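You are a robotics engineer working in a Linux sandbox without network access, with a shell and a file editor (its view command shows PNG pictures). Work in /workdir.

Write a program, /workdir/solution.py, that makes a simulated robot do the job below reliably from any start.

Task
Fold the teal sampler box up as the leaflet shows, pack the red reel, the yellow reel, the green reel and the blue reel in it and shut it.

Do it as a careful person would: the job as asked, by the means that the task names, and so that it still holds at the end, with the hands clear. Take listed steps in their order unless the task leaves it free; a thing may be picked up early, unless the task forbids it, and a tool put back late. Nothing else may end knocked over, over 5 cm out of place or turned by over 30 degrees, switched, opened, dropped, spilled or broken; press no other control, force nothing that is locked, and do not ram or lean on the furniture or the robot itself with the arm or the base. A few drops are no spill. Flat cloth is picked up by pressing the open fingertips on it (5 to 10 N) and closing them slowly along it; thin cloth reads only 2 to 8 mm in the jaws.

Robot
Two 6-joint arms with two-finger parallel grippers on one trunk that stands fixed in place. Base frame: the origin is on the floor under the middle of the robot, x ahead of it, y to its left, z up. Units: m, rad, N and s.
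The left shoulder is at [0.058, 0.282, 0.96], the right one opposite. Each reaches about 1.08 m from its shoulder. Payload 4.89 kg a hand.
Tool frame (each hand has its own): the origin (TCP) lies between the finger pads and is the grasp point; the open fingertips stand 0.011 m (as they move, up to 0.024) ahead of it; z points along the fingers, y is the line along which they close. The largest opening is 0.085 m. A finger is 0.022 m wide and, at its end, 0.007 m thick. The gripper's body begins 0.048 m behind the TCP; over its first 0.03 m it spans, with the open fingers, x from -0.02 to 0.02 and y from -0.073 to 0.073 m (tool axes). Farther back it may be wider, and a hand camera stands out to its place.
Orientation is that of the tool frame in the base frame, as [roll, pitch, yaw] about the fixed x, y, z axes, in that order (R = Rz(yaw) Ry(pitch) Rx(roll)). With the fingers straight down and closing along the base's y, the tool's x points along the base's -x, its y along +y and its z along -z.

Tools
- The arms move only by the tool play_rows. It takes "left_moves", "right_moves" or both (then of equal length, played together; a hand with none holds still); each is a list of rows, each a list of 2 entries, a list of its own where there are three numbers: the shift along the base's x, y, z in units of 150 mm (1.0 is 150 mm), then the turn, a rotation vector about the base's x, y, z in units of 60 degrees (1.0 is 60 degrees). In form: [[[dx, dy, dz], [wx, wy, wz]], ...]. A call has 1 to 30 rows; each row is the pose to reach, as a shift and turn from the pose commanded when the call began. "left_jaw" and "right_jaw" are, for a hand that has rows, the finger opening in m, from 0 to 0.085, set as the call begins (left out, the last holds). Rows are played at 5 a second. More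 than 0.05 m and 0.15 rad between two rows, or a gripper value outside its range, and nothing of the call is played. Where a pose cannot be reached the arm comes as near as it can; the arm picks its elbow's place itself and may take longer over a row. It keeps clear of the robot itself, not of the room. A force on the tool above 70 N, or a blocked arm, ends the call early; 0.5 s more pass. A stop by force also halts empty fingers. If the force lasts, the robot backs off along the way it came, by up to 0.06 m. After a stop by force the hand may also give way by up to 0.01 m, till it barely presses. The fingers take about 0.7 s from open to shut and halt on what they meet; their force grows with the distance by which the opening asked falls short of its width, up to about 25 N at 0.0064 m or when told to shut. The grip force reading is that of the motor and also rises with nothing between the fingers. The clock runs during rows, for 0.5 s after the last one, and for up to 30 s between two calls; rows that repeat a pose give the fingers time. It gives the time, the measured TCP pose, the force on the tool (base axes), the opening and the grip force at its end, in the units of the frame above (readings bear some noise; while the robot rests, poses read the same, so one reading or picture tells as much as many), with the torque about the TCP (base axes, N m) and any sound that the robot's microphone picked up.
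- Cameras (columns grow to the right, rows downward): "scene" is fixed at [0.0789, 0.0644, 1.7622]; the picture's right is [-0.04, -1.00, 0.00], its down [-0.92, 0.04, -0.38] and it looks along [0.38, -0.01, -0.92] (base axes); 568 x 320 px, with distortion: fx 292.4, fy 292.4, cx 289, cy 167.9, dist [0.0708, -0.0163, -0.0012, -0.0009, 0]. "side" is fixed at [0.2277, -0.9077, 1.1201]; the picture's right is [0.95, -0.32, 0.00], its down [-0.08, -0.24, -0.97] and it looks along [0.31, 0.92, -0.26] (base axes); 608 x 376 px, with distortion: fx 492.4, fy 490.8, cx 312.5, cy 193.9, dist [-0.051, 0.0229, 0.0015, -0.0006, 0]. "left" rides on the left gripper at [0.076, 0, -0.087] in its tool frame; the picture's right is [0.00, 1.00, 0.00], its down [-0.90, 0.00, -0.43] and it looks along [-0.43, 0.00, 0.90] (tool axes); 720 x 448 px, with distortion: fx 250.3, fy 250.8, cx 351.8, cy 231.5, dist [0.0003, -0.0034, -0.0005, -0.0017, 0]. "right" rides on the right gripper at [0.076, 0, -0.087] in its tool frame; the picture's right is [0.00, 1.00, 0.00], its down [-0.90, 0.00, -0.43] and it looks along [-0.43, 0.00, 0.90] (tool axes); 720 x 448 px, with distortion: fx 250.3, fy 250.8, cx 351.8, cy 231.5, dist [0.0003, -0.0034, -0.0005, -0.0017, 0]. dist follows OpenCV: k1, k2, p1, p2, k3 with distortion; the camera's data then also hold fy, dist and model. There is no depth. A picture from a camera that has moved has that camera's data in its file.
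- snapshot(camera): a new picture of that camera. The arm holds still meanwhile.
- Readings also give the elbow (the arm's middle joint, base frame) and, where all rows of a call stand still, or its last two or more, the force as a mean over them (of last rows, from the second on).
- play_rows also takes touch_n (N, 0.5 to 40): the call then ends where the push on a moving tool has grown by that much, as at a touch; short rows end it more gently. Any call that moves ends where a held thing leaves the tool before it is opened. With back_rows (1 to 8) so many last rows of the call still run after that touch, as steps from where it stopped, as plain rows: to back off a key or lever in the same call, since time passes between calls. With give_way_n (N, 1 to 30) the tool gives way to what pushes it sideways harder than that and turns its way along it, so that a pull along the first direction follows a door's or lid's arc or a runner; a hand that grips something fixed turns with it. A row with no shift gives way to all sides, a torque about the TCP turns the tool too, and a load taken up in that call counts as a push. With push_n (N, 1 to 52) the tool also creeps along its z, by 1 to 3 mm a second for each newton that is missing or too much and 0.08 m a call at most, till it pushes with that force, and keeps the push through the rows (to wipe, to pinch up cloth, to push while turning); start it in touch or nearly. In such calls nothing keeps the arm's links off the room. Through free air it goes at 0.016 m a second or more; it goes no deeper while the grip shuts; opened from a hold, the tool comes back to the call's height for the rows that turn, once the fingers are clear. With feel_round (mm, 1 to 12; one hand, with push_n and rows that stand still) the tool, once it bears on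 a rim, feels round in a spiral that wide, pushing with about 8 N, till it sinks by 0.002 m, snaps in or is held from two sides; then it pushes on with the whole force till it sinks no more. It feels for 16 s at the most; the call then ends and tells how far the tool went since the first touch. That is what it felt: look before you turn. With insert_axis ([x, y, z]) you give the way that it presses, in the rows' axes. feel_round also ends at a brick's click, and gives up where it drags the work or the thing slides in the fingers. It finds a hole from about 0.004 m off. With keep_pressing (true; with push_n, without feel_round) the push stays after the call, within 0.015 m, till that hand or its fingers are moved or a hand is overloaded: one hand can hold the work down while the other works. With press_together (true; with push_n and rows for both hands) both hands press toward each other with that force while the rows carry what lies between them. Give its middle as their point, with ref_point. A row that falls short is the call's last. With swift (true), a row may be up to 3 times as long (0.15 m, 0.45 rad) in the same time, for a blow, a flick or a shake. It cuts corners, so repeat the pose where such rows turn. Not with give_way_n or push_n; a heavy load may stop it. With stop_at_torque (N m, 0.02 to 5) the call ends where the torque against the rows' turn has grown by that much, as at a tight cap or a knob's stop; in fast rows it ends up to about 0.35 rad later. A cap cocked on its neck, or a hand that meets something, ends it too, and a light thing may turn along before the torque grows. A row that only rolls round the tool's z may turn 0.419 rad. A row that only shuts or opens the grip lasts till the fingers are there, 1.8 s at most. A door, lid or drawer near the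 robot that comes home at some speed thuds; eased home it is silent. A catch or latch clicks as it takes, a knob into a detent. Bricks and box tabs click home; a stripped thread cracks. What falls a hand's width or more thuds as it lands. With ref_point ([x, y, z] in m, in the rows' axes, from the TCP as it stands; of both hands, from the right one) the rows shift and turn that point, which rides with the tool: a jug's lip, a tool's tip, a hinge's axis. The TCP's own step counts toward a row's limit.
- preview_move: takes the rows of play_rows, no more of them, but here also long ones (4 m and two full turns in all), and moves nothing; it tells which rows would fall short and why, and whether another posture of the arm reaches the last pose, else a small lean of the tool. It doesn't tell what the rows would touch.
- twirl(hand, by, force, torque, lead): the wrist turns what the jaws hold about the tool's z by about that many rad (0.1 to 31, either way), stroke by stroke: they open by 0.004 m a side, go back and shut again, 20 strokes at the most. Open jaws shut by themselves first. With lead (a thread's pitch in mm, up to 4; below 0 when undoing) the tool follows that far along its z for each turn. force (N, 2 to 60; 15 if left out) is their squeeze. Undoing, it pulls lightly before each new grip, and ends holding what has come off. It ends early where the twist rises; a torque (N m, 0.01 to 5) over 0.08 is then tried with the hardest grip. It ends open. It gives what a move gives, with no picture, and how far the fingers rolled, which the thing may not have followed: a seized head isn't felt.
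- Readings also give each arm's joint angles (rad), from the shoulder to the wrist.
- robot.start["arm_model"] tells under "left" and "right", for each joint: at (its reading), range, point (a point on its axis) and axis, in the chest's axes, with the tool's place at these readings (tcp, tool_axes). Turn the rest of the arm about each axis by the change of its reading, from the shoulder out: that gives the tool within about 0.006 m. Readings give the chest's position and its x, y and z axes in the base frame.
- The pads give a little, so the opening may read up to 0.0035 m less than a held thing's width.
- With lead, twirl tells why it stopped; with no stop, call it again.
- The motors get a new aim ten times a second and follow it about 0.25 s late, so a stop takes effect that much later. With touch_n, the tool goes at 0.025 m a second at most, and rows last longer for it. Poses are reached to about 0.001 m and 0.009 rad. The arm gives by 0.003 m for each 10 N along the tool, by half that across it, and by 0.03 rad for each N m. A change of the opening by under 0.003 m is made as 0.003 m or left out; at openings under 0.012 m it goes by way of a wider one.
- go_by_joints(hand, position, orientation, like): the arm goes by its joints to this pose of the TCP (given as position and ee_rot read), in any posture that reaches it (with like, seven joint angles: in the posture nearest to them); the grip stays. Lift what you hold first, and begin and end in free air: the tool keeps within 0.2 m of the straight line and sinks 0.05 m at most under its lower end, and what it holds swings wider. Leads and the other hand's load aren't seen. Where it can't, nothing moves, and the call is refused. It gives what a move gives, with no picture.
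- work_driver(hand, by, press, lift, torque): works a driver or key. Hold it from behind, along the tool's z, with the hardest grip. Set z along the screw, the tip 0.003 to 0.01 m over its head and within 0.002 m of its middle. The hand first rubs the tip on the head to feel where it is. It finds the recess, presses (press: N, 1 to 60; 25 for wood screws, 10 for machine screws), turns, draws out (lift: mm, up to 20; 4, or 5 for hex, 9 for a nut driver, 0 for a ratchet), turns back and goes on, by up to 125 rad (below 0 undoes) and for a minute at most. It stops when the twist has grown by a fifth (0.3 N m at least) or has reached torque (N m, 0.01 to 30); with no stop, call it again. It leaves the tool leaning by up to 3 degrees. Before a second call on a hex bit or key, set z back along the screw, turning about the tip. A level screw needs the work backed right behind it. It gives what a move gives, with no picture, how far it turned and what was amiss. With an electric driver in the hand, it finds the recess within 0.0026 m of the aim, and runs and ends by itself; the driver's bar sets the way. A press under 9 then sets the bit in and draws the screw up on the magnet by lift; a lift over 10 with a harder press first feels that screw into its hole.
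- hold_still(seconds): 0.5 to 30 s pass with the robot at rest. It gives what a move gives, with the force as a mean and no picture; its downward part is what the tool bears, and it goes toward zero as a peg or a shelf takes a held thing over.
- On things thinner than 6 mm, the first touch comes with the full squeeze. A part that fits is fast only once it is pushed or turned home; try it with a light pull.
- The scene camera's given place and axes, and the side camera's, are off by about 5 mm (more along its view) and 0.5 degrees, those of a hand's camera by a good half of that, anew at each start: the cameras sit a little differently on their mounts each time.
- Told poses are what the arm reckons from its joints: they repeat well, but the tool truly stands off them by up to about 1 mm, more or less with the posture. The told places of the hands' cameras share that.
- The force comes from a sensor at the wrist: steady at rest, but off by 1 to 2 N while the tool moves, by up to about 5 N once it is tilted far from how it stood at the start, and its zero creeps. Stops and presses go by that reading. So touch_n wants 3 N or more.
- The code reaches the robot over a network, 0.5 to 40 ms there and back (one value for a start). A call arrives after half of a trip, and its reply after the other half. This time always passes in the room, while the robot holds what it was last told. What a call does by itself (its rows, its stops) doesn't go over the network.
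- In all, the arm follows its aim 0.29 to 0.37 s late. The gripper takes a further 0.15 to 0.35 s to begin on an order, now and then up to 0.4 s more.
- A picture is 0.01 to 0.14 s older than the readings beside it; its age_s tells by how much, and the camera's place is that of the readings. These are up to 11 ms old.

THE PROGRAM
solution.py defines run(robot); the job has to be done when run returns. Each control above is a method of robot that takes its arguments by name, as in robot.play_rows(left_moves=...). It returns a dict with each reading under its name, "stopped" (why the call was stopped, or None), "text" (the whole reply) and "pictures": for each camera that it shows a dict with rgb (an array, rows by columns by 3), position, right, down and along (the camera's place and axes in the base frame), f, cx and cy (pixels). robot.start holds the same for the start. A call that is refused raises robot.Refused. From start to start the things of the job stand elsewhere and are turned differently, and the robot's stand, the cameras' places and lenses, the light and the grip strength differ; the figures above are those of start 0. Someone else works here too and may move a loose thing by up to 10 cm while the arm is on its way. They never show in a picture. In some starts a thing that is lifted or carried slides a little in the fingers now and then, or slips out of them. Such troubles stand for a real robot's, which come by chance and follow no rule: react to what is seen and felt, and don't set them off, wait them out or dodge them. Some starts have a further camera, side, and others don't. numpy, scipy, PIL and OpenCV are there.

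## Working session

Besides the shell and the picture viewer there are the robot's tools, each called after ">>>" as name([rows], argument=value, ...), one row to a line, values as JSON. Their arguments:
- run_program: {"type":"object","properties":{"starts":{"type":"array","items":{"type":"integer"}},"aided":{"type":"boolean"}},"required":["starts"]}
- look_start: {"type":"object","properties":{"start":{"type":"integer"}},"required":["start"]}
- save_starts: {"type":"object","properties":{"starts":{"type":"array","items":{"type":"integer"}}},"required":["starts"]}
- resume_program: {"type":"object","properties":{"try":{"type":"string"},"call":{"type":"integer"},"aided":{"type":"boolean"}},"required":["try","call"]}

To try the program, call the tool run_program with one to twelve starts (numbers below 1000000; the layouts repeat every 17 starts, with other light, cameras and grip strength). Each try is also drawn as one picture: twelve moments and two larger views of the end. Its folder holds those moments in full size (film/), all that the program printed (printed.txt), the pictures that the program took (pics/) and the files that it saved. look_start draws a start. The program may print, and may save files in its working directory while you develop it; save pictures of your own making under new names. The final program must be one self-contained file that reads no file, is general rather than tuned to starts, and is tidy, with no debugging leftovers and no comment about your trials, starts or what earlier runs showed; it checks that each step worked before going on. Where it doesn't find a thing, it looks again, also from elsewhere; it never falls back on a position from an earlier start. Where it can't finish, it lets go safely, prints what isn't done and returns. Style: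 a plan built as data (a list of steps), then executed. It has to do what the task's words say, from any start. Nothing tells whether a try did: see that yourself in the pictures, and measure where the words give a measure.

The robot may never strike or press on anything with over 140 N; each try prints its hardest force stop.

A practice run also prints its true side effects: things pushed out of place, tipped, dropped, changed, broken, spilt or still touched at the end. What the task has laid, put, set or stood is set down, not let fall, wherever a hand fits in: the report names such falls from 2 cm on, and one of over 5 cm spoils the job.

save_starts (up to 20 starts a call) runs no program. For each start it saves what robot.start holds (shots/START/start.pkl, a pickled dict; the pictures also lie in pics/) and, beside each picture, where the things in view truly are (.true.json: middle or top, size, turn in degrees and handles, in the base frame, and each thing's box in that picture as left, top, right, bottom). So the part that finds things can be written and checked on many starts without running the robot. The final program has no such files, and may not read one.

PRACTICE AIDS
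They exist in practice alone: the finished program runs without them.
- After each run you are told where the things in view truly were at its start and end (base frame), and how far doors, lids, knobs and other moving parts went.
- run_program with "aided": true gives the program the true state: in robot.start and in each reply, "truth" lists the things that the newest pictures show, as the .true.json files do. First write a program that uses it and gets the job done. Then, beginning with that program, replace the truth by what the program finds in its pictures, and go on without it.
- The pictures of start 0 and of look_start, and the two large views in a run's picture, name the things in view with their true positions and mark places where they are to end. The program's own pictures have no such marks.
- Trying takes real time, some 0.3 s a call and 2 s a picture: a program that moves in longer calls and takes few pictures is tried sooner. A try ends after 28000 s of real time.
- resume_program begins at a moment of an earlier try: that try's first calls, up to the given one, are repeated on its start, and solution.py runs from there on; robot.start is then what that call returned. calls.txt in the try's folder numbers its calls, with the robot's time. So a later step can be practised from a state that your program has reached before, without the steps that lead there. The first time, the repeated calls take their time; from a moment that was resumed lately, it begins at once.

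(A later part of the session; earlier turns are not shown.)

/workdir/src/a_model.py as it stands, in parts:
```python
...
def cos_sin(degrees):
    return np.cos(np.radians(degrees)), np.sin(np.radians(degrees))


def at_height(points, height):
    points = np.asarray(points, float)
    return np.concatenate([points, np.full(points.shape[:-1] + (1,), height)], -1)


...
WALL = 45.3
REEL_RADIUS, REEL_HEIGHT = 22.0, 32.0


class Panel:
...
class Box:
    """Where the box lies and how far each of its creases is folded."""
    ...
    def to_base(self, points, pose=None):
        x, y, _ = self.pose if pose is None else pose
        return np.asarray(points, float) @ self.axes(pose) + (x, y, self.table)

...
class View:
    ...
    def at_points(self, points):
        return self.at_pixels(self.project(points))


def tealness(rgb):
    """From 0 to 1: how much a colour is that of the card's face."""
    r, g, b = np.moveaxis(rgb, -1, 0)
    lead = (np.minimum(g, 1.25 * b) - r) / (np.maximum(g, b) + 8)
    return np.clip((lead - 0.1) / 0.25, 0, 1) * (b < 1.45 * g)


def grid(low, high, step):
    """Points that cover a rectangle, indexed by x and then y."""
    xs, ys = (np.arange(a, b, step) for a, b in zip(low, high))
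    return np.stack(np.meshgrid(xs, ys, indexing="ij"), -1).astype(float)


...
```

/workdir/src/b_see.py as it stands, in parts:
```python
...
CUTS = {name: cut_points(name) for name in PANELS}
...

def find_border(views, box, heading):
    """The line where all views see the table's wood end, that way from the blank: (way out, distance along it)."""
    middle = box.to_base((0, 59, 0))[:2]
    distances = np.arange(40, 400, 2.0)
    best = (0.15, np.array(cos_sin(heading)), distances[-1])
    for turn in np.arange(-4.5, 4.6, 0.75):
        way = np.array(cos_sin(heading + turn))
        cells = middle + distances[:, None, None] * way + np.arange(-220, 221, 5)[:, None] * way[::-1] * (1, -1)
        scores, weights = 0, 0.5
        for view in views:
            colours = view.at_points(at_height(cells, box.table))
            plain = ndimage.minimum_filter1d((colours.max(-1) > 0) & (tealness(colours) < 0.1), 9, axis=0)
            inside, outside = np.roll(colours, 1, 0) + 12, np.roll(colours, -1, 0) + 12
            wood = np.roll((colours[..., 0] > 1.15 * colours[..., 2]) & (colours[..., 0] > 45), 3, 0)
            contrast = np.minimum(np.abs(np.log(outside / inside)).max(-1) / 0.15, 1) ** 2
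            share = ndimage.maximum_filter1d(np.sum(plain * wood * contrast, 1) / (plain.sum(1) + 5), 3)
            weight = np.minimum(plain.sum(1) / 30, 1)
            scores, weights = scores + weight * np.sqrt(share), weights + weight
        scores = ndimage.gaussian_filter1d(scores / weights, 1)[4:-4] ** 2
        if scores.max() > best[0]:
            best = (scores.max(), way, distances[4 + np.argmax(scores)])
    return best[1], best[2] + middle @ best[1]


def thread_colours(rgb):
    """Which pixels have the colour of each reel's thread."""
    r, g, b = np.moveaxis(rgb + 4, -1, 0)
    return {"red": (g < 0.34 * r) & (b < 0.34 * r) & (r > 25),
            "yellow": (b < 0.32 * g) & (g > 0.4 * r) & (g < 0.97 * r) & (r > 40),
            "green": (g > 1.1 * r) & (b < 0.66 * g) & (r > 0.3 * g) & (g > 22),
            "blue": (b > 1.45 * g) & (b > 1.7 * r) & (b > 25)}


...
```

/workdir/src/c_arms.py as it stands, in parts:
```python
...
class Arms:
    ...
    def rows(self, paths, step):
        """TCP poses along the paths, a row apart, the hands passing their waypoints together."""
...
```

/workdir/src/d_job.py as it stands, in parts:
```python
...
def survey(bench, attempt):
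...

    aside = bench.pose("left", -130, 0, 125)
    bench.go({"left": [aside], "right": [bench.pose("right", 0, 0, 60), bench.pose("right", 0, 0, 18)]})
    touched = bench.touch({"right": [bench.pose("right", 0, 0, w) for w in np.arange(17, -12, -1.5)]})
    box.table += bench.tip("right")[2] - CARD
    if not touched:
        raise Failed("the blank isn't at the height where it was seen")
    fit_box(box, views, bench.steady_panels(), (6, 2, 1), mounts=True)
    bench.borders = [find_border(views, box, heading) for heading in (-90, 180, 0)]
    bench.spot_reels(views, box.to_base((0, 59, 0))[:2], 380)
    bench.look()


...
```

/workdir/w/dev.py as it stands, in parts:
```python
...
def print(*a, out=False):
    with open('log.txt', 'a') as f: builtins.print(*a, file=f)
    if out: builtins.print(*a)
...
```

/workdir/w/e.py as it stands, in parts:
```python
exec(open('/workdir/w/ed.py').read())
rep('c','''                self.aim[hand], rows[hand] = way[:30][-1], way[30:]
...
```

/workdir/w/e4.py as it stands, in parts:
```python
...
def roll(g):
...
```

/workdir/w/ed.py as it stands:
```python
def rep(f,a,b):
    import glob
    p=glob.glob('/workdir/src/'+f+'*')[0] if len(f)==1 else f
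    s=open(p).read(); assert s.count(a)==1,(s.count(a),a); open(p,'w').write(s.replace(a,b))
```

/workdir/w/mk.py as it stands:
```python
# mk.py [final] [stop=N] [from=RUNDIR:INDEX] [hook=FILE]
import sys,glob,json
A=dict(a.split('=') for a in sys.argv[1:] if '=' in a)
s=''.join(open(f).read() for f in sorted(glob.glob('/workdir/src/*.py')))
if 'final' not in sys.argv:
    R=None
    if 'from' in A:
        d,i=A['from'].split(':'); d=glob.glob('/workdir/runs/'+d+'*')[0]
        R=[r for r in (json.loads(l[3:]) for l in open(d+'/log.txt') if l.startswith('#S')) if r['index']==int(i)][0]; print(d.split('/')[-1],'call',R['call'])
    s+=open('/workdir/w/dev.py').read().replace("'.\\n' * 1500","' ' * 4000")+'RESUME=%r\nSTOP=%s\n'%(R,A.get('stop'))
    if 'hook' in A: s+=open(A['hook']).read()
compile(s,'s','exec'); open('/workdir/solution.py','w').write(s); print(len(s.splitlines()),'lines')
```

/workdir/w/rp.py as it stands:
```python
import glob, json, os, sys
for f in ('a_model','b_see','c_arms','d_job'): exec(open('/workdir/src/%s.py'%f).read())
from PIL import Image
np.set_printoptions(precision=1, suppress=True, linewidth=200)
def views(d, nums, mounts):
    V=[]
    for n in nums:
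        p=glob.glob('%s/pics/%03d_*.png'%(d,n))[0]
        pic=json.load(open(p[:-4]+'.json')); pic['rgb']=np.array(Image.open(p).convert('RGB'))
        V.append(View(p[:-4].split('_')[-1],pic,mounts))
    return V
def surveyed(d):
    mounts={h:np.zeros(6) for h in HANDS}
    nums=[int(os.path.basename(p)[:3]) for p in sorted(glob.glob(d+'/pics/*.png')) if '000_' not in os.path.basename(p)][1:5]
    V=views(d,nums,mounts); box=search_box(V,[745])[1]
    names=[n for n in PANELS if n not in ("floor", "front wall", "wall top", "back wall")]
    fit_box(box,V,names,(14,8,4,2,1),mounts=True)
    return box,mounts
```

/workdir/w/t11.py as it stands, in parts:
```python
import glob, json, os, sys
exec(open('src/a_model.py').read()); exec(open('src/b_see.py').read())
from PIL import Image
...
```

View /workdir/w/a.png

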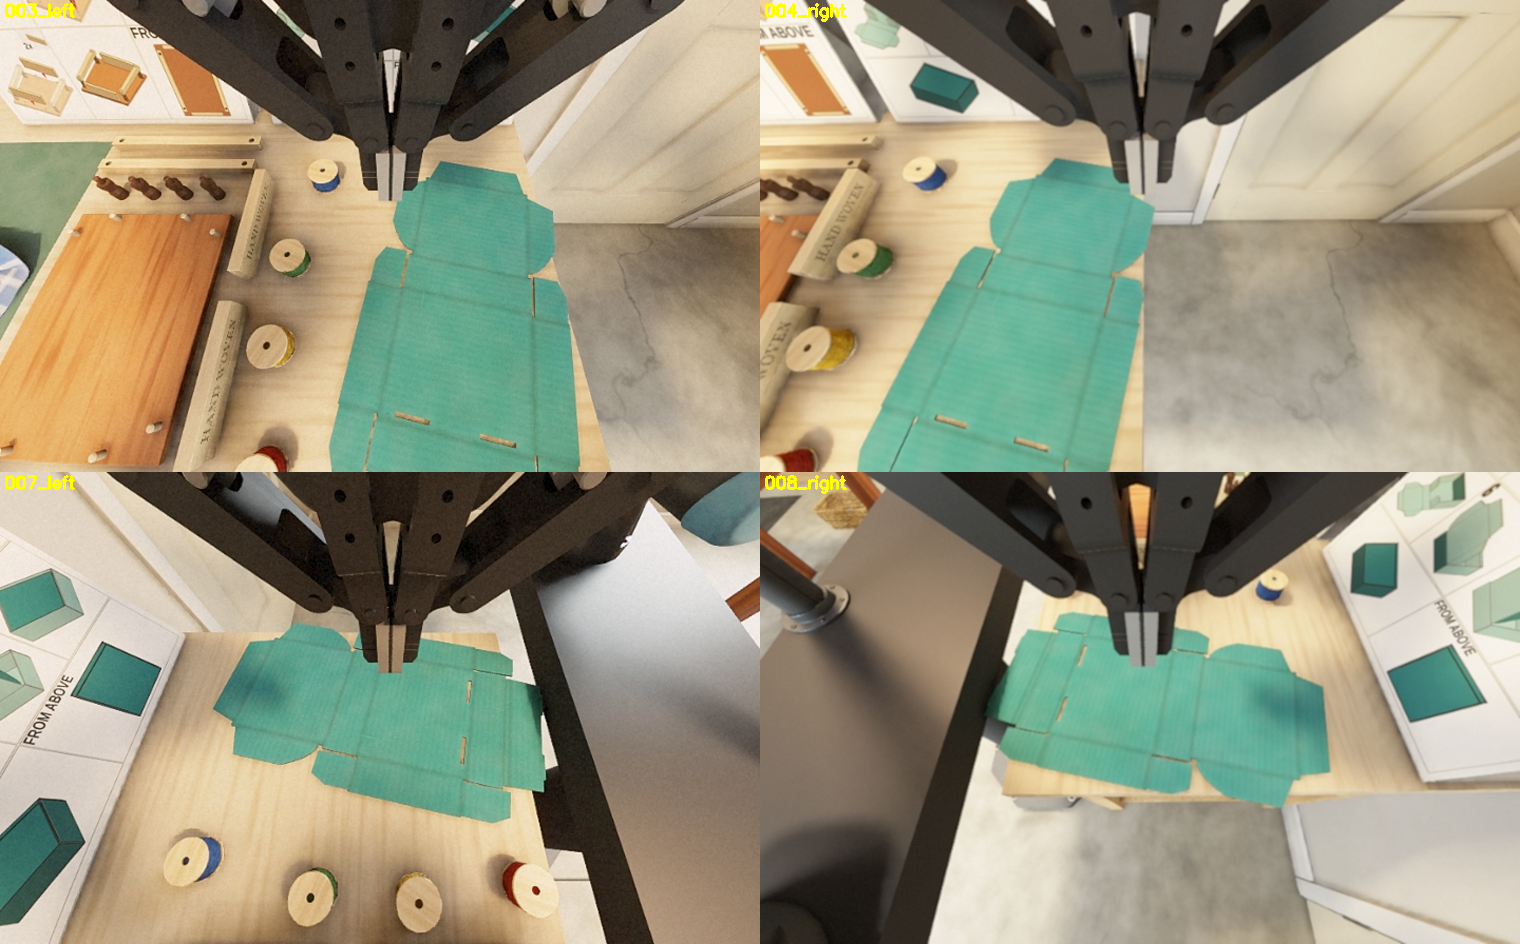

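```bash
cd /workdir && nproc && cat > w/t14.py <<'E'
exec(open('/workdir/w/rp.py').read())
import pickle
from multiprocessing import Pool
def survey_views(d,mounts):
    nums=[int(os.path.basename(p)[:3]) for p in sorted(glob.glob(d+'/pics/*.png')) if '000_' not in os.path.basename(p)][0:5]
    return views(d,nums,mounts)
def one(d):
    cv2.setNumThreads(1)
    box,mounts=surveyed(d); return d,(box.pose,box.table,mounts)
def load():
    S=pickle.load(open('w/surv.pkl','rb')) if os.path.exists('w/surv.pkl') else {}
    ds=[d for r in ('038','039','041','043','044','051','054','055','056','057') for d in sorted(glob.glob('runs/%s_*'%r)) if d not in S and os.path.exists(d+'/pics/008_right.png')]
    if ds:
        with Pool(4) as p: S.update(p.map(one,ds))
        pickle.dump(S,open('w/surv.pkl','wb'))
    return S
def borders(d):
    pose,table,mounts=S[d]; box=Box(*pose,table); V=survey_views(d,mounts)
    mid=box.to_base((0,59,0))[:2]; out=[]
    for h,k in ((-90,1),(180,0),(0,0)):
        w,x=find_border(V[FIRST:],box,h); out.append(round((mid+w*(x-mid@w))[k]))
    return out
if __name__=='__main__':
    S=load(); FIRST=int(sys.argv[1]) if sys.argv[1:] else 1
    with Pool(4) as p: R=dict(zip(S,p.map(borders,list(S))))
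    for L in range(17):
        ds=[d for d in S if int(d.split('start')[1])%17==L]
        print(L,[d.split('start')[1] for d in ds],*[[R[d][k] for d in ds] for k in range(3)])
E
time python3 w/t14.py 1
```

```text
2
0 ['34', '204', '1003', '2006', '1020'] [-298, -300, -299, -300, -298] [211, 210, 211, 210, 211] [725, 724, 725, 724, 725]
1 ['1', '222', '1004', '2007', '1021'] [-149, -149, -149, -151, -151] [362, 360, 361, 360, 360] [874, 872, 871, 872, 872]
2 ['2', '240', '1005', '2008', '1022'] [-199, -199, -199, -200, -199] [360, 361, 360, 361, 361] [866, 867, 866, 866, 867]
3 ['3', '258', '1006', '2009', '1023'] [-149, -149, -152, -149, -149] [210, 210, 210, 213, 209] [710, 710, 706, 711, 709]
4 ['4', '4', '55', '72', '208', '55', '1007', '2010'] [-302, -302, -302, -302, -303, -303, -302, -302] [211, 211, 168, 210, 211, 168, 212, 212] [725, 725, 726, 724, 725, 726, 726, 726]
5 ['5', '1008', '2011'] [-199, -202, -201] [211, 211, 213] [716, 716, 717]
6 ['6', '6', '1009'] [-250, -250, -252] [310, 310, 171] [826, 828, 826]
7 ['7', '160', '24', '211', '24', '1010'] [-300, -300, -301, -299, -300, -299] [210, 210, 210, 211, 210, 211] [722, 722, 722, 723, 722, 723]
8 ['8', '8', '127', '212', '1011'] [-251, -251, -250, -249, -250] [210, 210, 210, 211, 211] [718, 718, 718, 719, 719]
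9 ['9', '1012'] [-150, -150] [358, 363] [864, 867]
10 ['10', '1013'] [-150, -151] [362, 362] [872, 872]
11 ['11', '11', '215', '2000', '1014'] [-249, -249, -250, -248, -249] [261, 261, 260, 173, 263] [777, 777, 776, 777, 777]
12 ['12', '114', '216', '2001', '1015'] [-250, -250, -249, -250, -249] [210, 209, 210, 285, 171] [724, 723, 722, 723, 725]
13 ['13', '183', '2002', '1016'] [-250, -250, -249, -248] [260, 261, 260, 260] [760, 762, 760, 760]
14 ['99', '201', '1000', '2003', '1017'] [-350, -351, -350, -348, -348] [214, 210, 210, 210, 211] [726, 722, 724, 722, 723]
15 ['15', '1001', '2004', '1018'] [-301, -299, -300, -301] [312, 309, 310, 312] [828, 827, 828, 828]
16 ['16', '152', '1002', '2005', '1019'] [-250, -250, -249, -249, -249] [259, 260, 260, 261, 262] [761, 762, 760, 762, 764]
real	1m4.645s
user	2m3.086s
sys	0m2.793s
```

```bash
cd /workdir && cat > w/t15.py <<'E'
exec(open('/workdir/w/t14.py').read().split("if __name__")[0])
S=load(); rows=[]
for key in ('043_start55','044_start1009','051_start2000','051_start2001','054_start1015'):
    d='runs/'+key; pose,table,mounts=S[d]; box=Box(*pose,table); V=survey_views(d,mounts); mid=box.to_base((0,59,0))[:2]
    cells=grid((100,mid[1]-240),(420,mid[1]+240),1.6)
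    rows.append(np.hstack([v.at_points(at_height(cells,table))[::-1,::-1] for v in V]))
Image.fromarray(np.vstack(rows).astype(np.uint8)).save('w/a.png')
E
python3 w/t15.py
```

```text
(no output)
```

View /workdir/w/a.png

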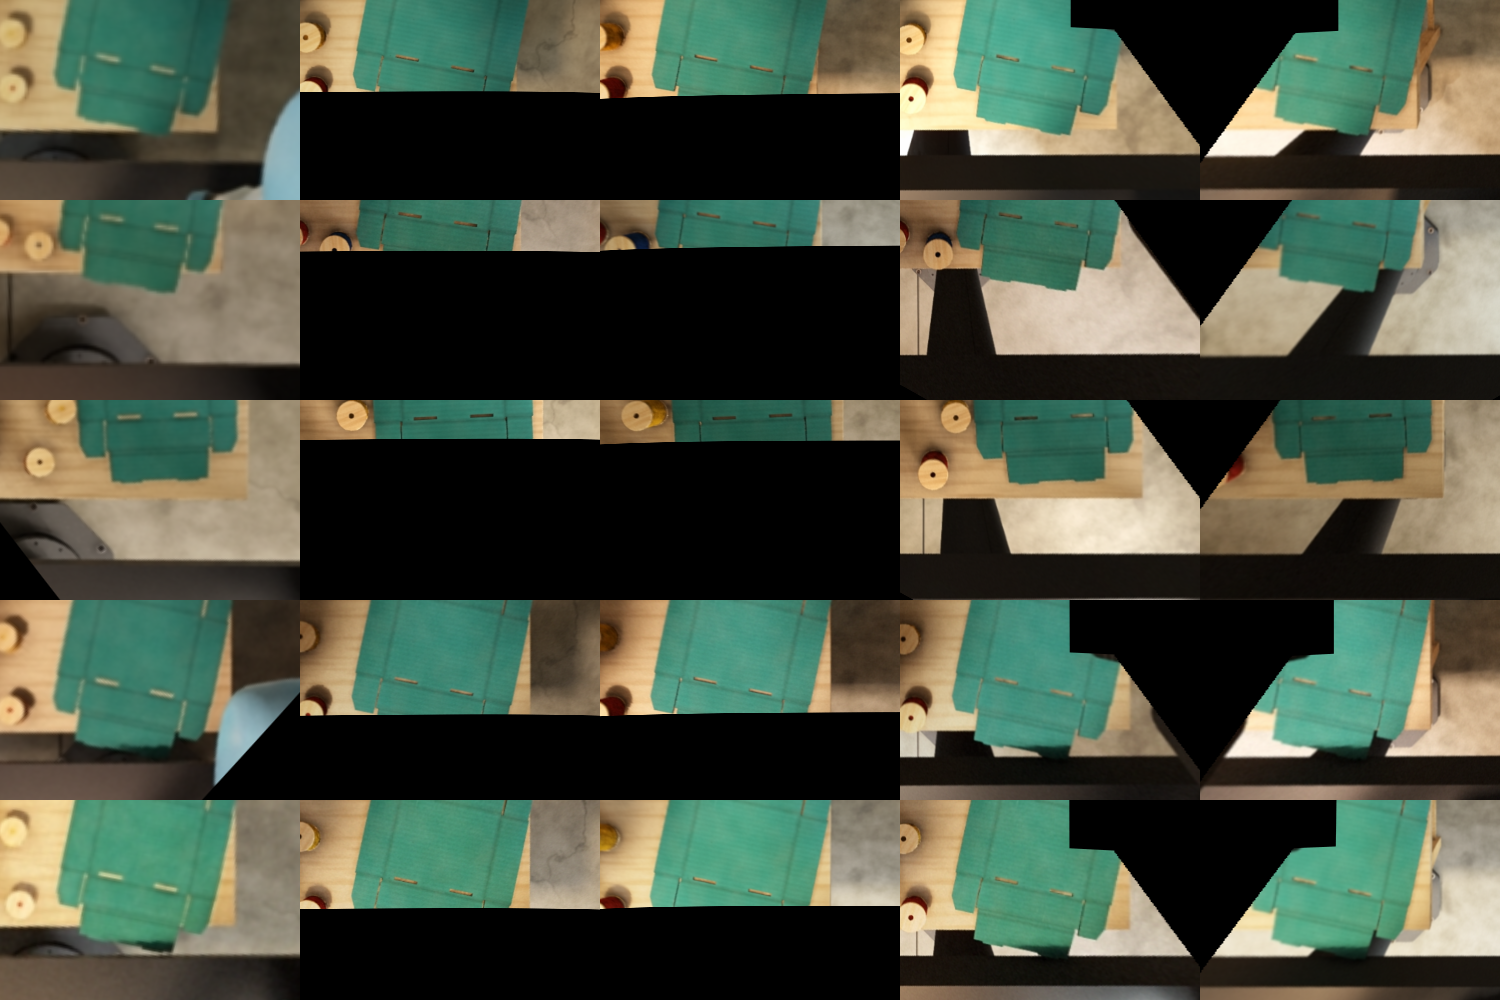

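```bash
cd /workdir && python3 - <<'E'
s=open('src/b_see.py').read()
a=s.index('def find_border'); b=s.index('def thread_colours')
new='''def woodiness(view, box, colours):
    """From 0 to 1: how much these colours have the tint that the table has around the blank."""
    def warmth(rgb):
        return np.log((rgb[..., 0] + 12) / (rgb[..., 2] + 12))

    around = np.concatenate([points + 10 * outward for points, outward in CUTS.values()])
    table = view.at_points(box.to_base(at_height(around, 0))[None])
    table = table[(table.max(-1) > 45) & (tealness(table) < 0.1)]
    return np.clip(2 - np.abs(warmth(colours) - np.percentile(warmth(table), 60)) / 0.08, 0, 1)


def find_border(views, box, heading):
    """The line where all views see the table's wood end, that way from the blank: (way out, distance along it)."""
    middle = box.to_base((0, 59, 0))[:2]
    distances = np.arange(40, 400, 2.0)
    best = (0.05, np.array(cos_sin(heading)), distances[-1])
    for turn in np.arange(-4.5, 4.6, 0.75):
        way = np.array(cos_sin(heading + turn))
        cells = middle + distances[:, None, None] * way + np.arange(-220, 221, 5)[:, None] * way[::-1] * (1, -1)
        scores, weights = 0, 0.5
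        for view in views:
            colours = view.at_points(at_height(cells, box.table))
            plain = ndimage.minimum_filter1d((colours.max(-1) > 0) & (tealness(colours) < 0.1), 9, axis=0)
            inside, outside = np.roll(colours, 1, 0) + 12, np.roll(colours, -1, 0) + 12
            wood = woodiness(view, box, colours)
            ending = np.roll(wood, 3, 0) * (1 - 0.7 * np.roll(wood, -3, 0))
            contrast = np.minimum(np.abs(np.log(outside / inside)).max(-1) / 0.15, 1) ** 2
            share = ndimage.maximum_filter1d(np.sum(plain * ending * contrast, 1) / (plain.sum(1) + 5), 3)
            weight = np.minimum(plain.sum(1) / 30, 1)
            scores, weights = scores + weight * np.sqrt(share), weights + weight
        scores = ndimage.gaussian_filter1d(scores / weights, 1)[4:-4] ** 2
        if scores.max() > best[0]:
            best = (scores.max(), way, distances[4 + np.argmax(scores)])
    return best[1], best[2] + middle @ best[1]


'''
open('src/b_see.py','w').write(s[:a]+new+s[b:])
E
cat > w/t16.py <<'E'
exec(open('/workdir/w/t14.py').read().split("if __name__")[0])
import inspect
src=open('/workdir/src/b_see.py').read(); src=src[src.index('def find_border'):src.index('def thread_colours')]
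exec(src.replace("        if scores.max() > best[0]:","        ALL.append((way,distances[4:-4],scores))\n        if scores.max() > best[0]:"))
TR={0:(-300,210,724),1:(-150,360,872),2:(-200,360,866),3:(-150,210,710),4:(-300,210,726),5:(-200,210,716),6:(-250,310,826),7:(-300,210,722),8:(-250,210,718),9:(-150,360,865),10:(-150,360,872),11:(-250,260,777),12:(-250,210,723),13:(-250,260,760),14:(-350,210,723),15:(-300,310,828),16:(-250,260,762)}
def margins(d):
    global ALL
    cv2.setNumThreads(1)
    pose,table,mounts=S[d]; box=Box(*pose,table); V=survey_views(d,mounts)
    mid=box.to_base((0,59,0))[:2]; out=[]
    for (h,k),t in zip(((-90,1),(180,0),(0,0)),TR[int(d.split('start')[1])%17]):
        ALL=[]; find_border(V[1:],box,h)
        pos=np.concatenate([mid[k]+w[k]*ds for w,ds,s in ALL]); sc=np.concatenate([s for w,ds,s in ALL])
        out.append((sc[abs(pos-t)<7].max(), sc[abs(pos-t)>14].max(), pos[abs(pos-t)>14][np.argmax(sc[abs(pos-t)>14])]))
    return out
S=load()
with Pool(2) as p: R=dict(zip(S,p.map(margins,list(S))))
for k in range(3):
    ds=sorted(S,key=lambda d:R[d][k][0]/R[d][k][1])[:6]
    print(k,'min true %.2f'%min(R[d][k][0] for d in S),*['%s: %.2f/%.2f@%d;'%(d.split('start')[1],*R[d][k]) for d in ds])
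E
time python3 w/t16.py
```

```text
0 min true 0.11 4: 0.21/0.18@-285; 6: 0.11/0.10@-235; 4: 0.20/0.17@-285; 6: 0.11/0.10@-235; 2010: 0.23/0.18@-284; 1007: 0.18/0.14@-283;
1 min true 0.08 114: 0.08/0.27@121; 7: 0.11/0.34@103; 2001: 0.11/0.26@122; 8: 0.08/0.18@116; 8: 0.08/0.18@116; 1011: 0.11/0.25@112;
2 min true 0.14 2001: 0.14/0.14@570; 72: 0.25/0.19@711; 55: 0.22/0.15@711; 1005: 0.23/0.15@714; 15: 0.32/0.20@812; 8: 0.26/0.15@703;
real	0m41.144s
user	1m15.603s
sys	0m1.331s
```

```bash
cd /workdir && cat > w/t15.py <<'E'
exec(open('/workdir/w/t14.py').read().split("if __name__")[0])
S=load(); rows=[]
for key in ('043_start55','041_start114','038_start8','051_start2000','051_start2001','054_start1015'):
    d=glob.glob('runs/'+key)[0]; pose,table,mounts=S[d]; box=Box(*pose,table); V=survey_views(d,mounts); mid=box.to_base((0,59,0))[:2]
    cells=grid((100,mid[1]-240),(400,mid[1]+240),1.9)
    ims=[]
    for v in (V[0],V[3],V[4]):
        c=v.at_points(at_height(cells,table)); w=np.log((c[...,0]+12)/(c[...,2]+12))
        ims+= [c[::-1,::-1], cv2.applyColorMap(np.uint8(np.clip(w/0.8,0,1)*255),cv2.COLORMAP_JET)[::-1,::-1,::-1]]
    rows.append(np.hstack(ims))
Image.fromarray(np.vstack(rows).astype(np.uint8)).save('w/a.png')
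E
python3 w/t15.py
```

```text
(no output)
```

View /workdir/w/a.png

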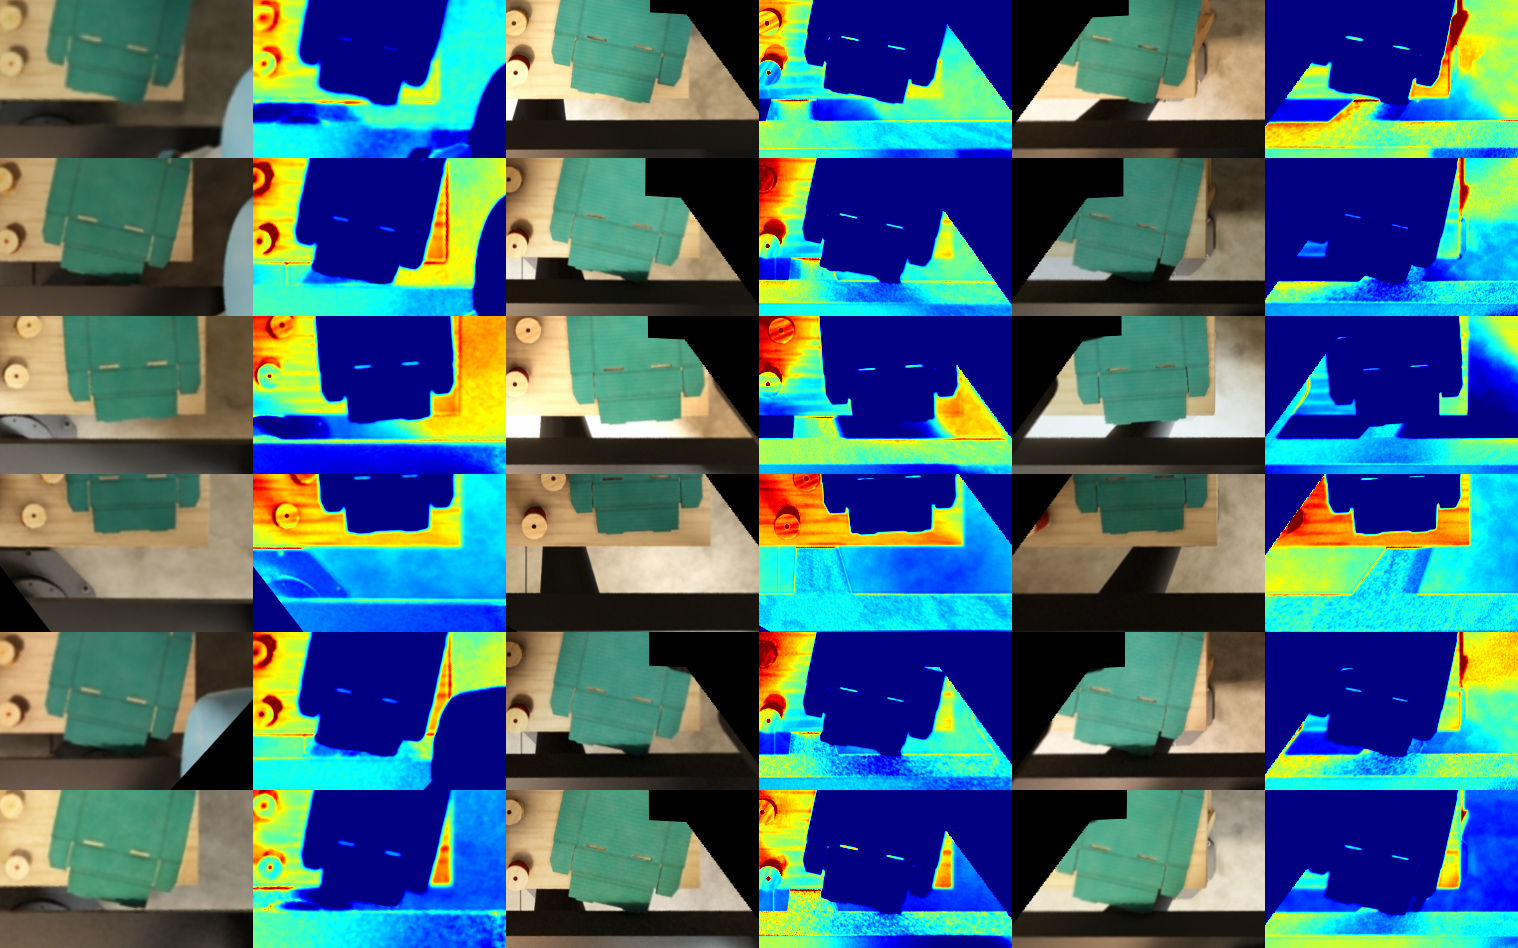

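```bash
cd /workdir && python3 - <<'E'
s=open('src/b_see.py').read()
a=s.index('def woodiness'); b=s.index('def thread_colours')
new='''def find_border(views, table, start, heading):
    """The line where all views see the table's wood end, that way from the start: (way out, distance along it)."""
    distances = np.arange(40, 400, 2.0)
    best = (0.15, np.array(cos_sin(heading)), distances[-1])
    for turn in np.arange(-4.5, 4.6, 0.75):
        way = np.array(cos_sin(heading + turn))
        line = start + distances[:, None] * way
        cells = line[:, None] + np.arange(-220, 221, 5)[:, None] * way[::-1] * (1, -1)
        scores, weights = 0, 0.5
        for view in views:
            colours = view.at_points(at_height(cells, table))
            plain = ndimage.minimum_filter1d((colours.max(-1) > 0) & (tealness(colours) < 0.1), 9, axis=0)
            inside, outside = np.roll(colours, 1, 0) + 12, np.roll(colours, -1, 0) + 12
            wood = np.roll((colours[..., 0] > WARM * colours[..., 2]) & (colours[..., 0] > 45), 3, 0)
            contrast = np.minimum(np.abs(np.log(outside / inside)).max(-1) / 0.15, 1) ** 2
            share = ndimage.maximum_filter1d(np.sum(plain * wood * contrast, 1) / (plain.sum(1) + 5), 3)
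            weight = np.minimum(plain.sum(1) / 30, 1)
            scores, weights = scores + weight * np.sqrt(share), weights + weight
        scores = ndimage.gaussian_filter1d(scores / weights * (line[:, 0] > STAND_FRONT), 1)[4:-4] ** 2
        if scores.max() > best[0]:
            best = (scores.max(), way, distances[4 + np.argmax(scores)])
    return best[1], best[2] + start @ best[1]


'''
open('src/b_see.py','w').write(s[:a]+new+s[b:])
t=open('w/t16.py').read()
t=t.replace("find_border(V[1:],box,h)","find_border(V[1:],table,mid+(0,OFF*(h==180)),h)").replace("S=load()\n","S=load(); WARM=float(sys.argv[1]); OFF=float(sys.argv[2]); STAND_FRONT=188\n")
open('w/t16.py','w').write(t)
E
python3 w/t16.py 1.15 0; python3 w/t16.py 1.15 110;  python3 w/t16.py 1.05 110
```

```text
0 min true 0.28 1012: 0.60/0.45@-135; 208: 0.28/0.21@-314; 9: 0.61/0.43@-135; 4: 0.30/0.21@-285; 4: 0.29/0.20@-285; 72: 0.38/0.25@-285;
1 min true 0.21 2001: 0.27/0.36@284; 114: 0.31/0.30@279; 6: 0.29/0.25@378; 6: 0.29/0.24@386; 2004: 0.21/0.16@545; 240: 0.32/0.25@538;
2 min true 0.42 2009: 0.52/0.49@862; 240: 0.56/0.47@1014; 201: 0.63/0.51@872; 1000: 0.61/0.49@872; 114: 0.42/0.33@708; 99: 0.62/0.48@874;
0 min true 0.28 1012: 0.60/0.45@-135; 208: 0.28/0.21@-314; 9: 0.61/0.43@-135; 4: 0.30/0.21@-285; 4: 0.29/0.20@-285; 72: 0.38/0.25@-285;
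1 min true 0.24 6: 0.44/0.48@388; 2: 0.33/0.37@540; 6: 0.44/0.48@390; 2004: 0.24/0.25@515; 1009: 0.45/0.44@396; 1015: 0.35/0.33@254;
2 min true 0.42 2009: 0.52/0.49@862; 240: 0.56/0.47@1014; 201: 0.63/0.51@872; 1000: 0.61/0.49@872; 114: 0.42/0.33@708; 99: 0.62/0.48@874;
0 min true 0.28 208: 0.28/0.21@-314; 1012: 0.60/0.45@-135; 9: 0.61/0.43@-135; 4: 0.30/0.21@-285; 4: 0.29/0.20@-285; 72: 0.38/0.25@-285;
1 min true 0.24 6: 0.44/0.48@388; 6: 0.44/0.48@390; 2004: 0.24/0.26@515; 2: 0.37/0.37@540; 1009: 0.46/0.44@396; 1015: 0.35/0.33@254;
2 min true 0.42 2009: 0.52/0.49@862; 240: 0.56/0.47@1014; 1018: 0.59/0.48@976; 2004: 0.58/0.47@975; 201: 0.63/0.51@872; 1000: 0.61/0.49@872;
```

```bash
cd /workdir && python3 - <<'E'
s=open('src/b_see.py').read()
a=s.index('def find_border'); b=s.index('def thread_colours')
new='''def find_border(views, box, heading, known):
    """The line where all views see the table's wood end, that way from the blank: (way out, distance along it).

    Only what lies within the known borders and off the robot's stand counts.
    """
    middle = box.to_base((0, 59, 0))[:2]
    distances = np.arange(40, 400, 2.0)
    best = (0.15, np.array(cos_sin(heading)), distances[-1])
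    for turn in np.arange(-4.5, 4.6, 0.75):
        way = np.array(cos_sin(heading + turn))
        cells = middle + distances[:, None, None] * way + np.arange(-220, 221, 5)[:, None] * way[::-1] * (1, -1)
        within = np.all([cells[..., 0] > STAND_FRONT] + [cells @ out < distance for out, distance in known], 0)
        scores, weights = 0, 0.5
        for view in views:
            colours = view.at_points(at_height(cells, box.table))
            plain = within & ndimage.minimum_filter1d((colours.max(-1) > 0) & (tealness(colours) < 0.1), 9, axis=0)
            inside, outside = np.roll(colours, 1, 0) + 12, np.roll(colours, -1, 0) + 12
            wood = np.roll((colours[..., 0] > WARM * colours[..., 2]) & (colours[..., 0] > 45), 3, 0)
            contrast = np.minimum(np.abs(np.log(outside / inside)).max(-1) / 0.15, 1) ** 2
            share = ndimage.maximum_filter1d(np.sum(plain * wood * contrast, 1) / (plain.sum(1) + 5), 3)
            weight = np.minimum(plain.sum(1) / 30, 1)
            scores, weights = scores + weight * np.sqrt(share), weights + weight
        scores = ndimage.gaussian_filter1d(scores / weights, 1)[4:-4] ** 2
        if scores.max() > best[0]:
            best = (scores.max(), way, distances[4 + np.argmax(scores)])
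    return best[1], best[2] + middle @ best[1]


'''
open('src/b_see.py','w').write(s[:a]+new+s[b:])
t=open('w/t16.py').read()
t=t.replace("find_border(V[1:],table,mid+(0,OFF*(h==180)),h)","K.append(find_border(V[int(OFF):],box,h,K))").replace("out=[]\n    for (h","out=[]; K=[]\n    for (h")
open('w/t16.py','w').write(t)
E
python3 w/t16.py 1.15 1; python3 w/t16.py 1.0 1
```

```text
0 min true 0.28 1012: 0.60/0.45@-135; 208: 0.28/0.21@-314; 9: 0.61/0.43@-135; 4: 0.30/0.21@-285; 4: 0.29/0.20@-285; 72: 0.38/0.25@-285;
1 min true 0.26 6: 0.42/0.39@378; 6: 0.42/0.39@378; 2001: 0.36/0.30@284; 2004: 0.26/0.20@545; 222: 0.37/0.30@462; 114: 0.39/0.29@283;
2 min true 0.60 2009: 0.64/0.53@860; 240: 0.66/0.51@1014; 1006: 0.64/0.49@856; 201: 0.71/0.53@872; 1000: 0.69/0.51@872; 1019: 0.70/0.52@913;
0 min true 0.28 208: 0.28/0.21@-314; 1012: 0.60/0.45@-135; 9: 0.61/0.43@-135; 4: 0.30/0.21@-285; 4: 0.29/0.20@-285; 72: 0.38/0.25@-285;
1 min true 0.26 6: 0.42/0.39@378; 6: 0.42/0.39@378; 2001: 0.36/0.30@284; 2004: 0.26/0.20@545; 222: 0.37/0.30@462; 114: 0.39/0.29@283;
2 min true 0.60 2009: 0.64/0.54@860; 1023: 0.64/0.51@858; 2004: 0.67/0.53@975; 240: 0.66/0.51@1014; 1018: 0.70/0.54@976; 1006: 0.64/0.49@856;
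```

```bash
cd /workdir && python3 - <<'E'
exec(open('/workdir/w/ed.py').read())
rep('b','''            inside, outside = np.roll(colours, 1, 0) + 12, np.roll(colours, -1, 0) + 12
''','''            shades = np.log(colours + 12)
            steps = [np.abs(np.roll(shades, span, 0) - np.roll(shades, -span, 0)).max(-1) for span in SPANS]
''')
rep('b','''np.minimum(np.abs(np.log(outside / inside)).max(-1) / 0.15, 1) ** 2''','''np.minimum(np.min(steps, 0) / STEP, 1) ** 2''')
t=open('w/t16.py').read()
t=t.replace("STAND_FRONT=188","STAND_FRONT=188; SPANS=eval(sys.argv[3]); STEP=float(sys.argv[4])").replace("[:6]","[:5]")
open('w/t16.py','w').write(t)
E
for a in "1 1,8 0.15" "1 1,8 0.25" "1 1, 0.25" "0 1,8 0.2" "1 1,5,12,24 0.2"; do echo "$a"; python3 w/t16.py 1.1 $a; done
```

```text
1 1,8 0.15
0 min true 0.28 1012: 0.60/0.45@-135; 208: 0.28/0.21@-314; 9: 0.61/0.43@-135; 4: 0.30/0.21@-285; 4: 0.29/0.20@-285;
1 min true 0.25 6: 0.41/0.39@378; 6: 0.41/0.39@378; 2004: 0.25/0.20@545; 222: 0.36/0.25@464; 7: 0.40/0.27@421;
2 min true 0.60 240: 0.65/0.51@1014; 201: 0.70/0.53@872; 1000: 0.68/0.50@872; 1019: 0.70/0.51@915; 99: 0.69/0.50@874;
1 1,8 0.25
0 min true 0.18 1012: 0.58/0.40@-135; 9: 0.56/0.38@-135; 4: 0.18/0.12@-285; 4: 0.19/0.12@-285; 1007: 0.20/0.13@-315;
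1 min true 0.18 222: 0.24/0.20@468; 6: 0.37/0.27@324; 6: 0.37/0.26@324; 2004: 0.18/0.13@545; 1019: 0.26/0.18@381;
2 min true 0.58 240: 0.58/0.42@1014; 1000: 0.65/0.42@872; 201: 0.68/0.43@872; 99: 0.66/0.41@874; 1019: 0.67/0.40@915;
1 1, 0.25
0 min true 0.18 1012: 0.59/0.40@-135; 9: 0.56/0.38@-135; 4: 0.18/0.12@-285; 4: 0.19/0.12@-285; 1007: 0.20/0.13@-315;
1 min true 0.19 222: 0.26/0.22@464; 6: 0.37/0.27@324; 1019: 0.27/0.19@406; 6: 0.37/0.26@324; 2001: 0.26/0.18@282;
2 min true 0.59 2009: 0.62/0.47@860; 1000: 0.66/0.44@872; 1018: 0.69/0.46@976; 240: 0.63/0.42@1014; 1019: 0.69/0.44@913;
0 1,8 0.2
0 min true 0.16 9: 0.56/0.42@-135; 4: 0.22/0.16@-285; 2010: 0.16/0.12@-284; 72: 0.42/0.30@-285; 4: 0.22/0.16@-285;
1 min true 0.23 6: 0.48/0.38@324; 6: 0.48/0.38@324; 2001: 0.41/0.30@195; 1: 0.25/0.19@448; 1002: 0.29/0.21@382;
2 min true 0.49 240: 0.49/0.37@1014; 114: 0.51/0.37@708; 1018: 0.56/0.38@978; 1009: 0.53/0.34@810; 201: 0.64/0.41@872;
1 1,5,12,24 0.2
0 min true 0.21 4: 0.22/0.16@-285; 1012: 0.59/0.42@-135; 4: 0.21/0.15@-285; 9: 0.58/0.40@-135; 2010: 0.25/0.17@-284;
1 min true 0.19 2004: 0.19/0.16@545; 6: 0.39/0.27@324; 6: 0.38/0.27@324; 12: 0.40/0.25@224; 114: 0.31/0.20@224;
2 min true 0.56 240: 0.57/0.44@1014; 1000: 0.64/0.40@872; 201: 0.70/0.43@872; 1020: 0.71/0.44@875; 2001: 0.56/0.34@737;
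```

```bash
cd /workdir && python3 - <<'E'
s=open('src/b_see.py').read()
a=s.index('def find_border'); b=s.index('def thread_colours')
new='''def find_border(views, box, heading, known):
    """The line where all views see the table's wood end, that way from the blank: (way out, distance along it).

    Only what lies beyond the box's floor, within the known borders and off the robot's stand counts.
    """
    middle = box.to_base((0, 59, 0))[:2]
    distances = np.arange(0, 450, 2.0)
    best = (0.1, np.array(cos_sin(heading)), distances[-1])
    for turn in np.arange(-4.5, 4.6, 0.75):
        way = np.array(cos_sin(heading + turn))
        cells = middle + distances[:, None, None] * way + np.arange(-220, 221, 5)[:, None] * way[::-1] * (1, -1)
        counts = np.all([(cells - box.pose[:2]) @ way > 70, cells[..., 0] > STAND_FRONT,
                         *(cells @ out < distance for out, distance in known)], 0)
        scores, weights = 0, 0.5
        for view in views:
            colours = view.at_points(at_height(cells, box.table))
            plain = counts & ndimage.minimum_filter1d((colours.max(-1) > 0) & (tealness(colours) < 0.1), 9, axis=0)
            wood = np.roll((colours[..., 0] > 1.1 * colours[..., 2]) & (colours[..., 0] > 45), 3, 0)
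            shades = np.log(colours + 12)
            steps = [np.abs(np.roll(shades, span, 0) - np.roll(shades, -span, 0)).max(-1) for span in (1, 5, 12, 24)]
            contrast = np.minimum(np.min(steps, 0) / 0.2, 1) ** 2
            share = ndimage.maximum_filter1d(np.sum(plain * wood * contrast, 1) / (plain.sum(1) + 5), 3)
            weight = np.minimum(plain.sum(1) / 30, 1)
            scores, weights = scores + weight * np.sqrt(share), weights + weight
        scores = ndimage.gaussian_filter1d(scores / weights, 1)[24:-24] ** 2
        if scores.max() > best[0]:
            best = (scores.max(), way, distances[24 + np.argmax(scores)])
    return best[1], best[2] + middle @ best[1]


'''
open('src/b_see.py','w').write(s[:a]+new+s[b:])
exec(open('/workdir/w/ed.py').read())
rep('a','''REEL_RADIUS, REEL_HEIGHT = 22.0, 32.0
''','''REEL_RADIUS, REEL_HEIGHT = 22.0, 32.0
STAND_FRONT = 188.0
''')
rep('d','''    bench.borders = [find_border(views, box, heading) for heading in (-90, 180, 0)]
''','''    bench.borders = []
    for heading in (-90, 180, 0):
        bench.borders.append(find_border(views, box, heading, bench.borders))
''')
t=open('w/t16.py').read()
t=t.replace("distances[4:-4]","distances[24:-24]").replace("abs(pos-t)>14","abs(pos-t)>20").replace("np.argmax(sc[abs(pos-t)>20])]))","np.argmax(sc[abs(pos-t)>20])],pos[np.argmax(sc)]-t))").replace("*R[d][k])","*R[d][k][:3])").replace("print(k,","print(k,'err %.0f %.0f'%(min(R[d][k][3] for d in S),max(R[d][k][3] for d in S)),")
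open('w/t16.py','w').write(t)
E
python3 w/t16.py 1.1 1 1, 0.2; awk 'length>120' src/*.py
```

```text
0 err -4 3 min true 0.21 208: 0.21/0.08@-322; 72: 0.34/0.12@-279; 1007: 0.25/0.08@-279; 4: 0.22/0.07@-279; 55: 0.26/0.08@-320;
1 err -1 4 min true 0.19 6: 0.39/0.25@376; 6: 0.38/0.24@376; 1019: 0.32/0.20@379; 1009: 0.40/0.25@370; 2001: 0.29/0.17@245;
2 err -2 3 min true 0.56 1005: 0.61/0.31@845; 240: 0.57/0.28@844; 2008: 0.65/0.32@845; 5: 0.66/0.32@695; 2: 0.59/0.28@845;
```

```bash
cd /workdir && python3 w/mk.py
```

```text
1412 lines
```

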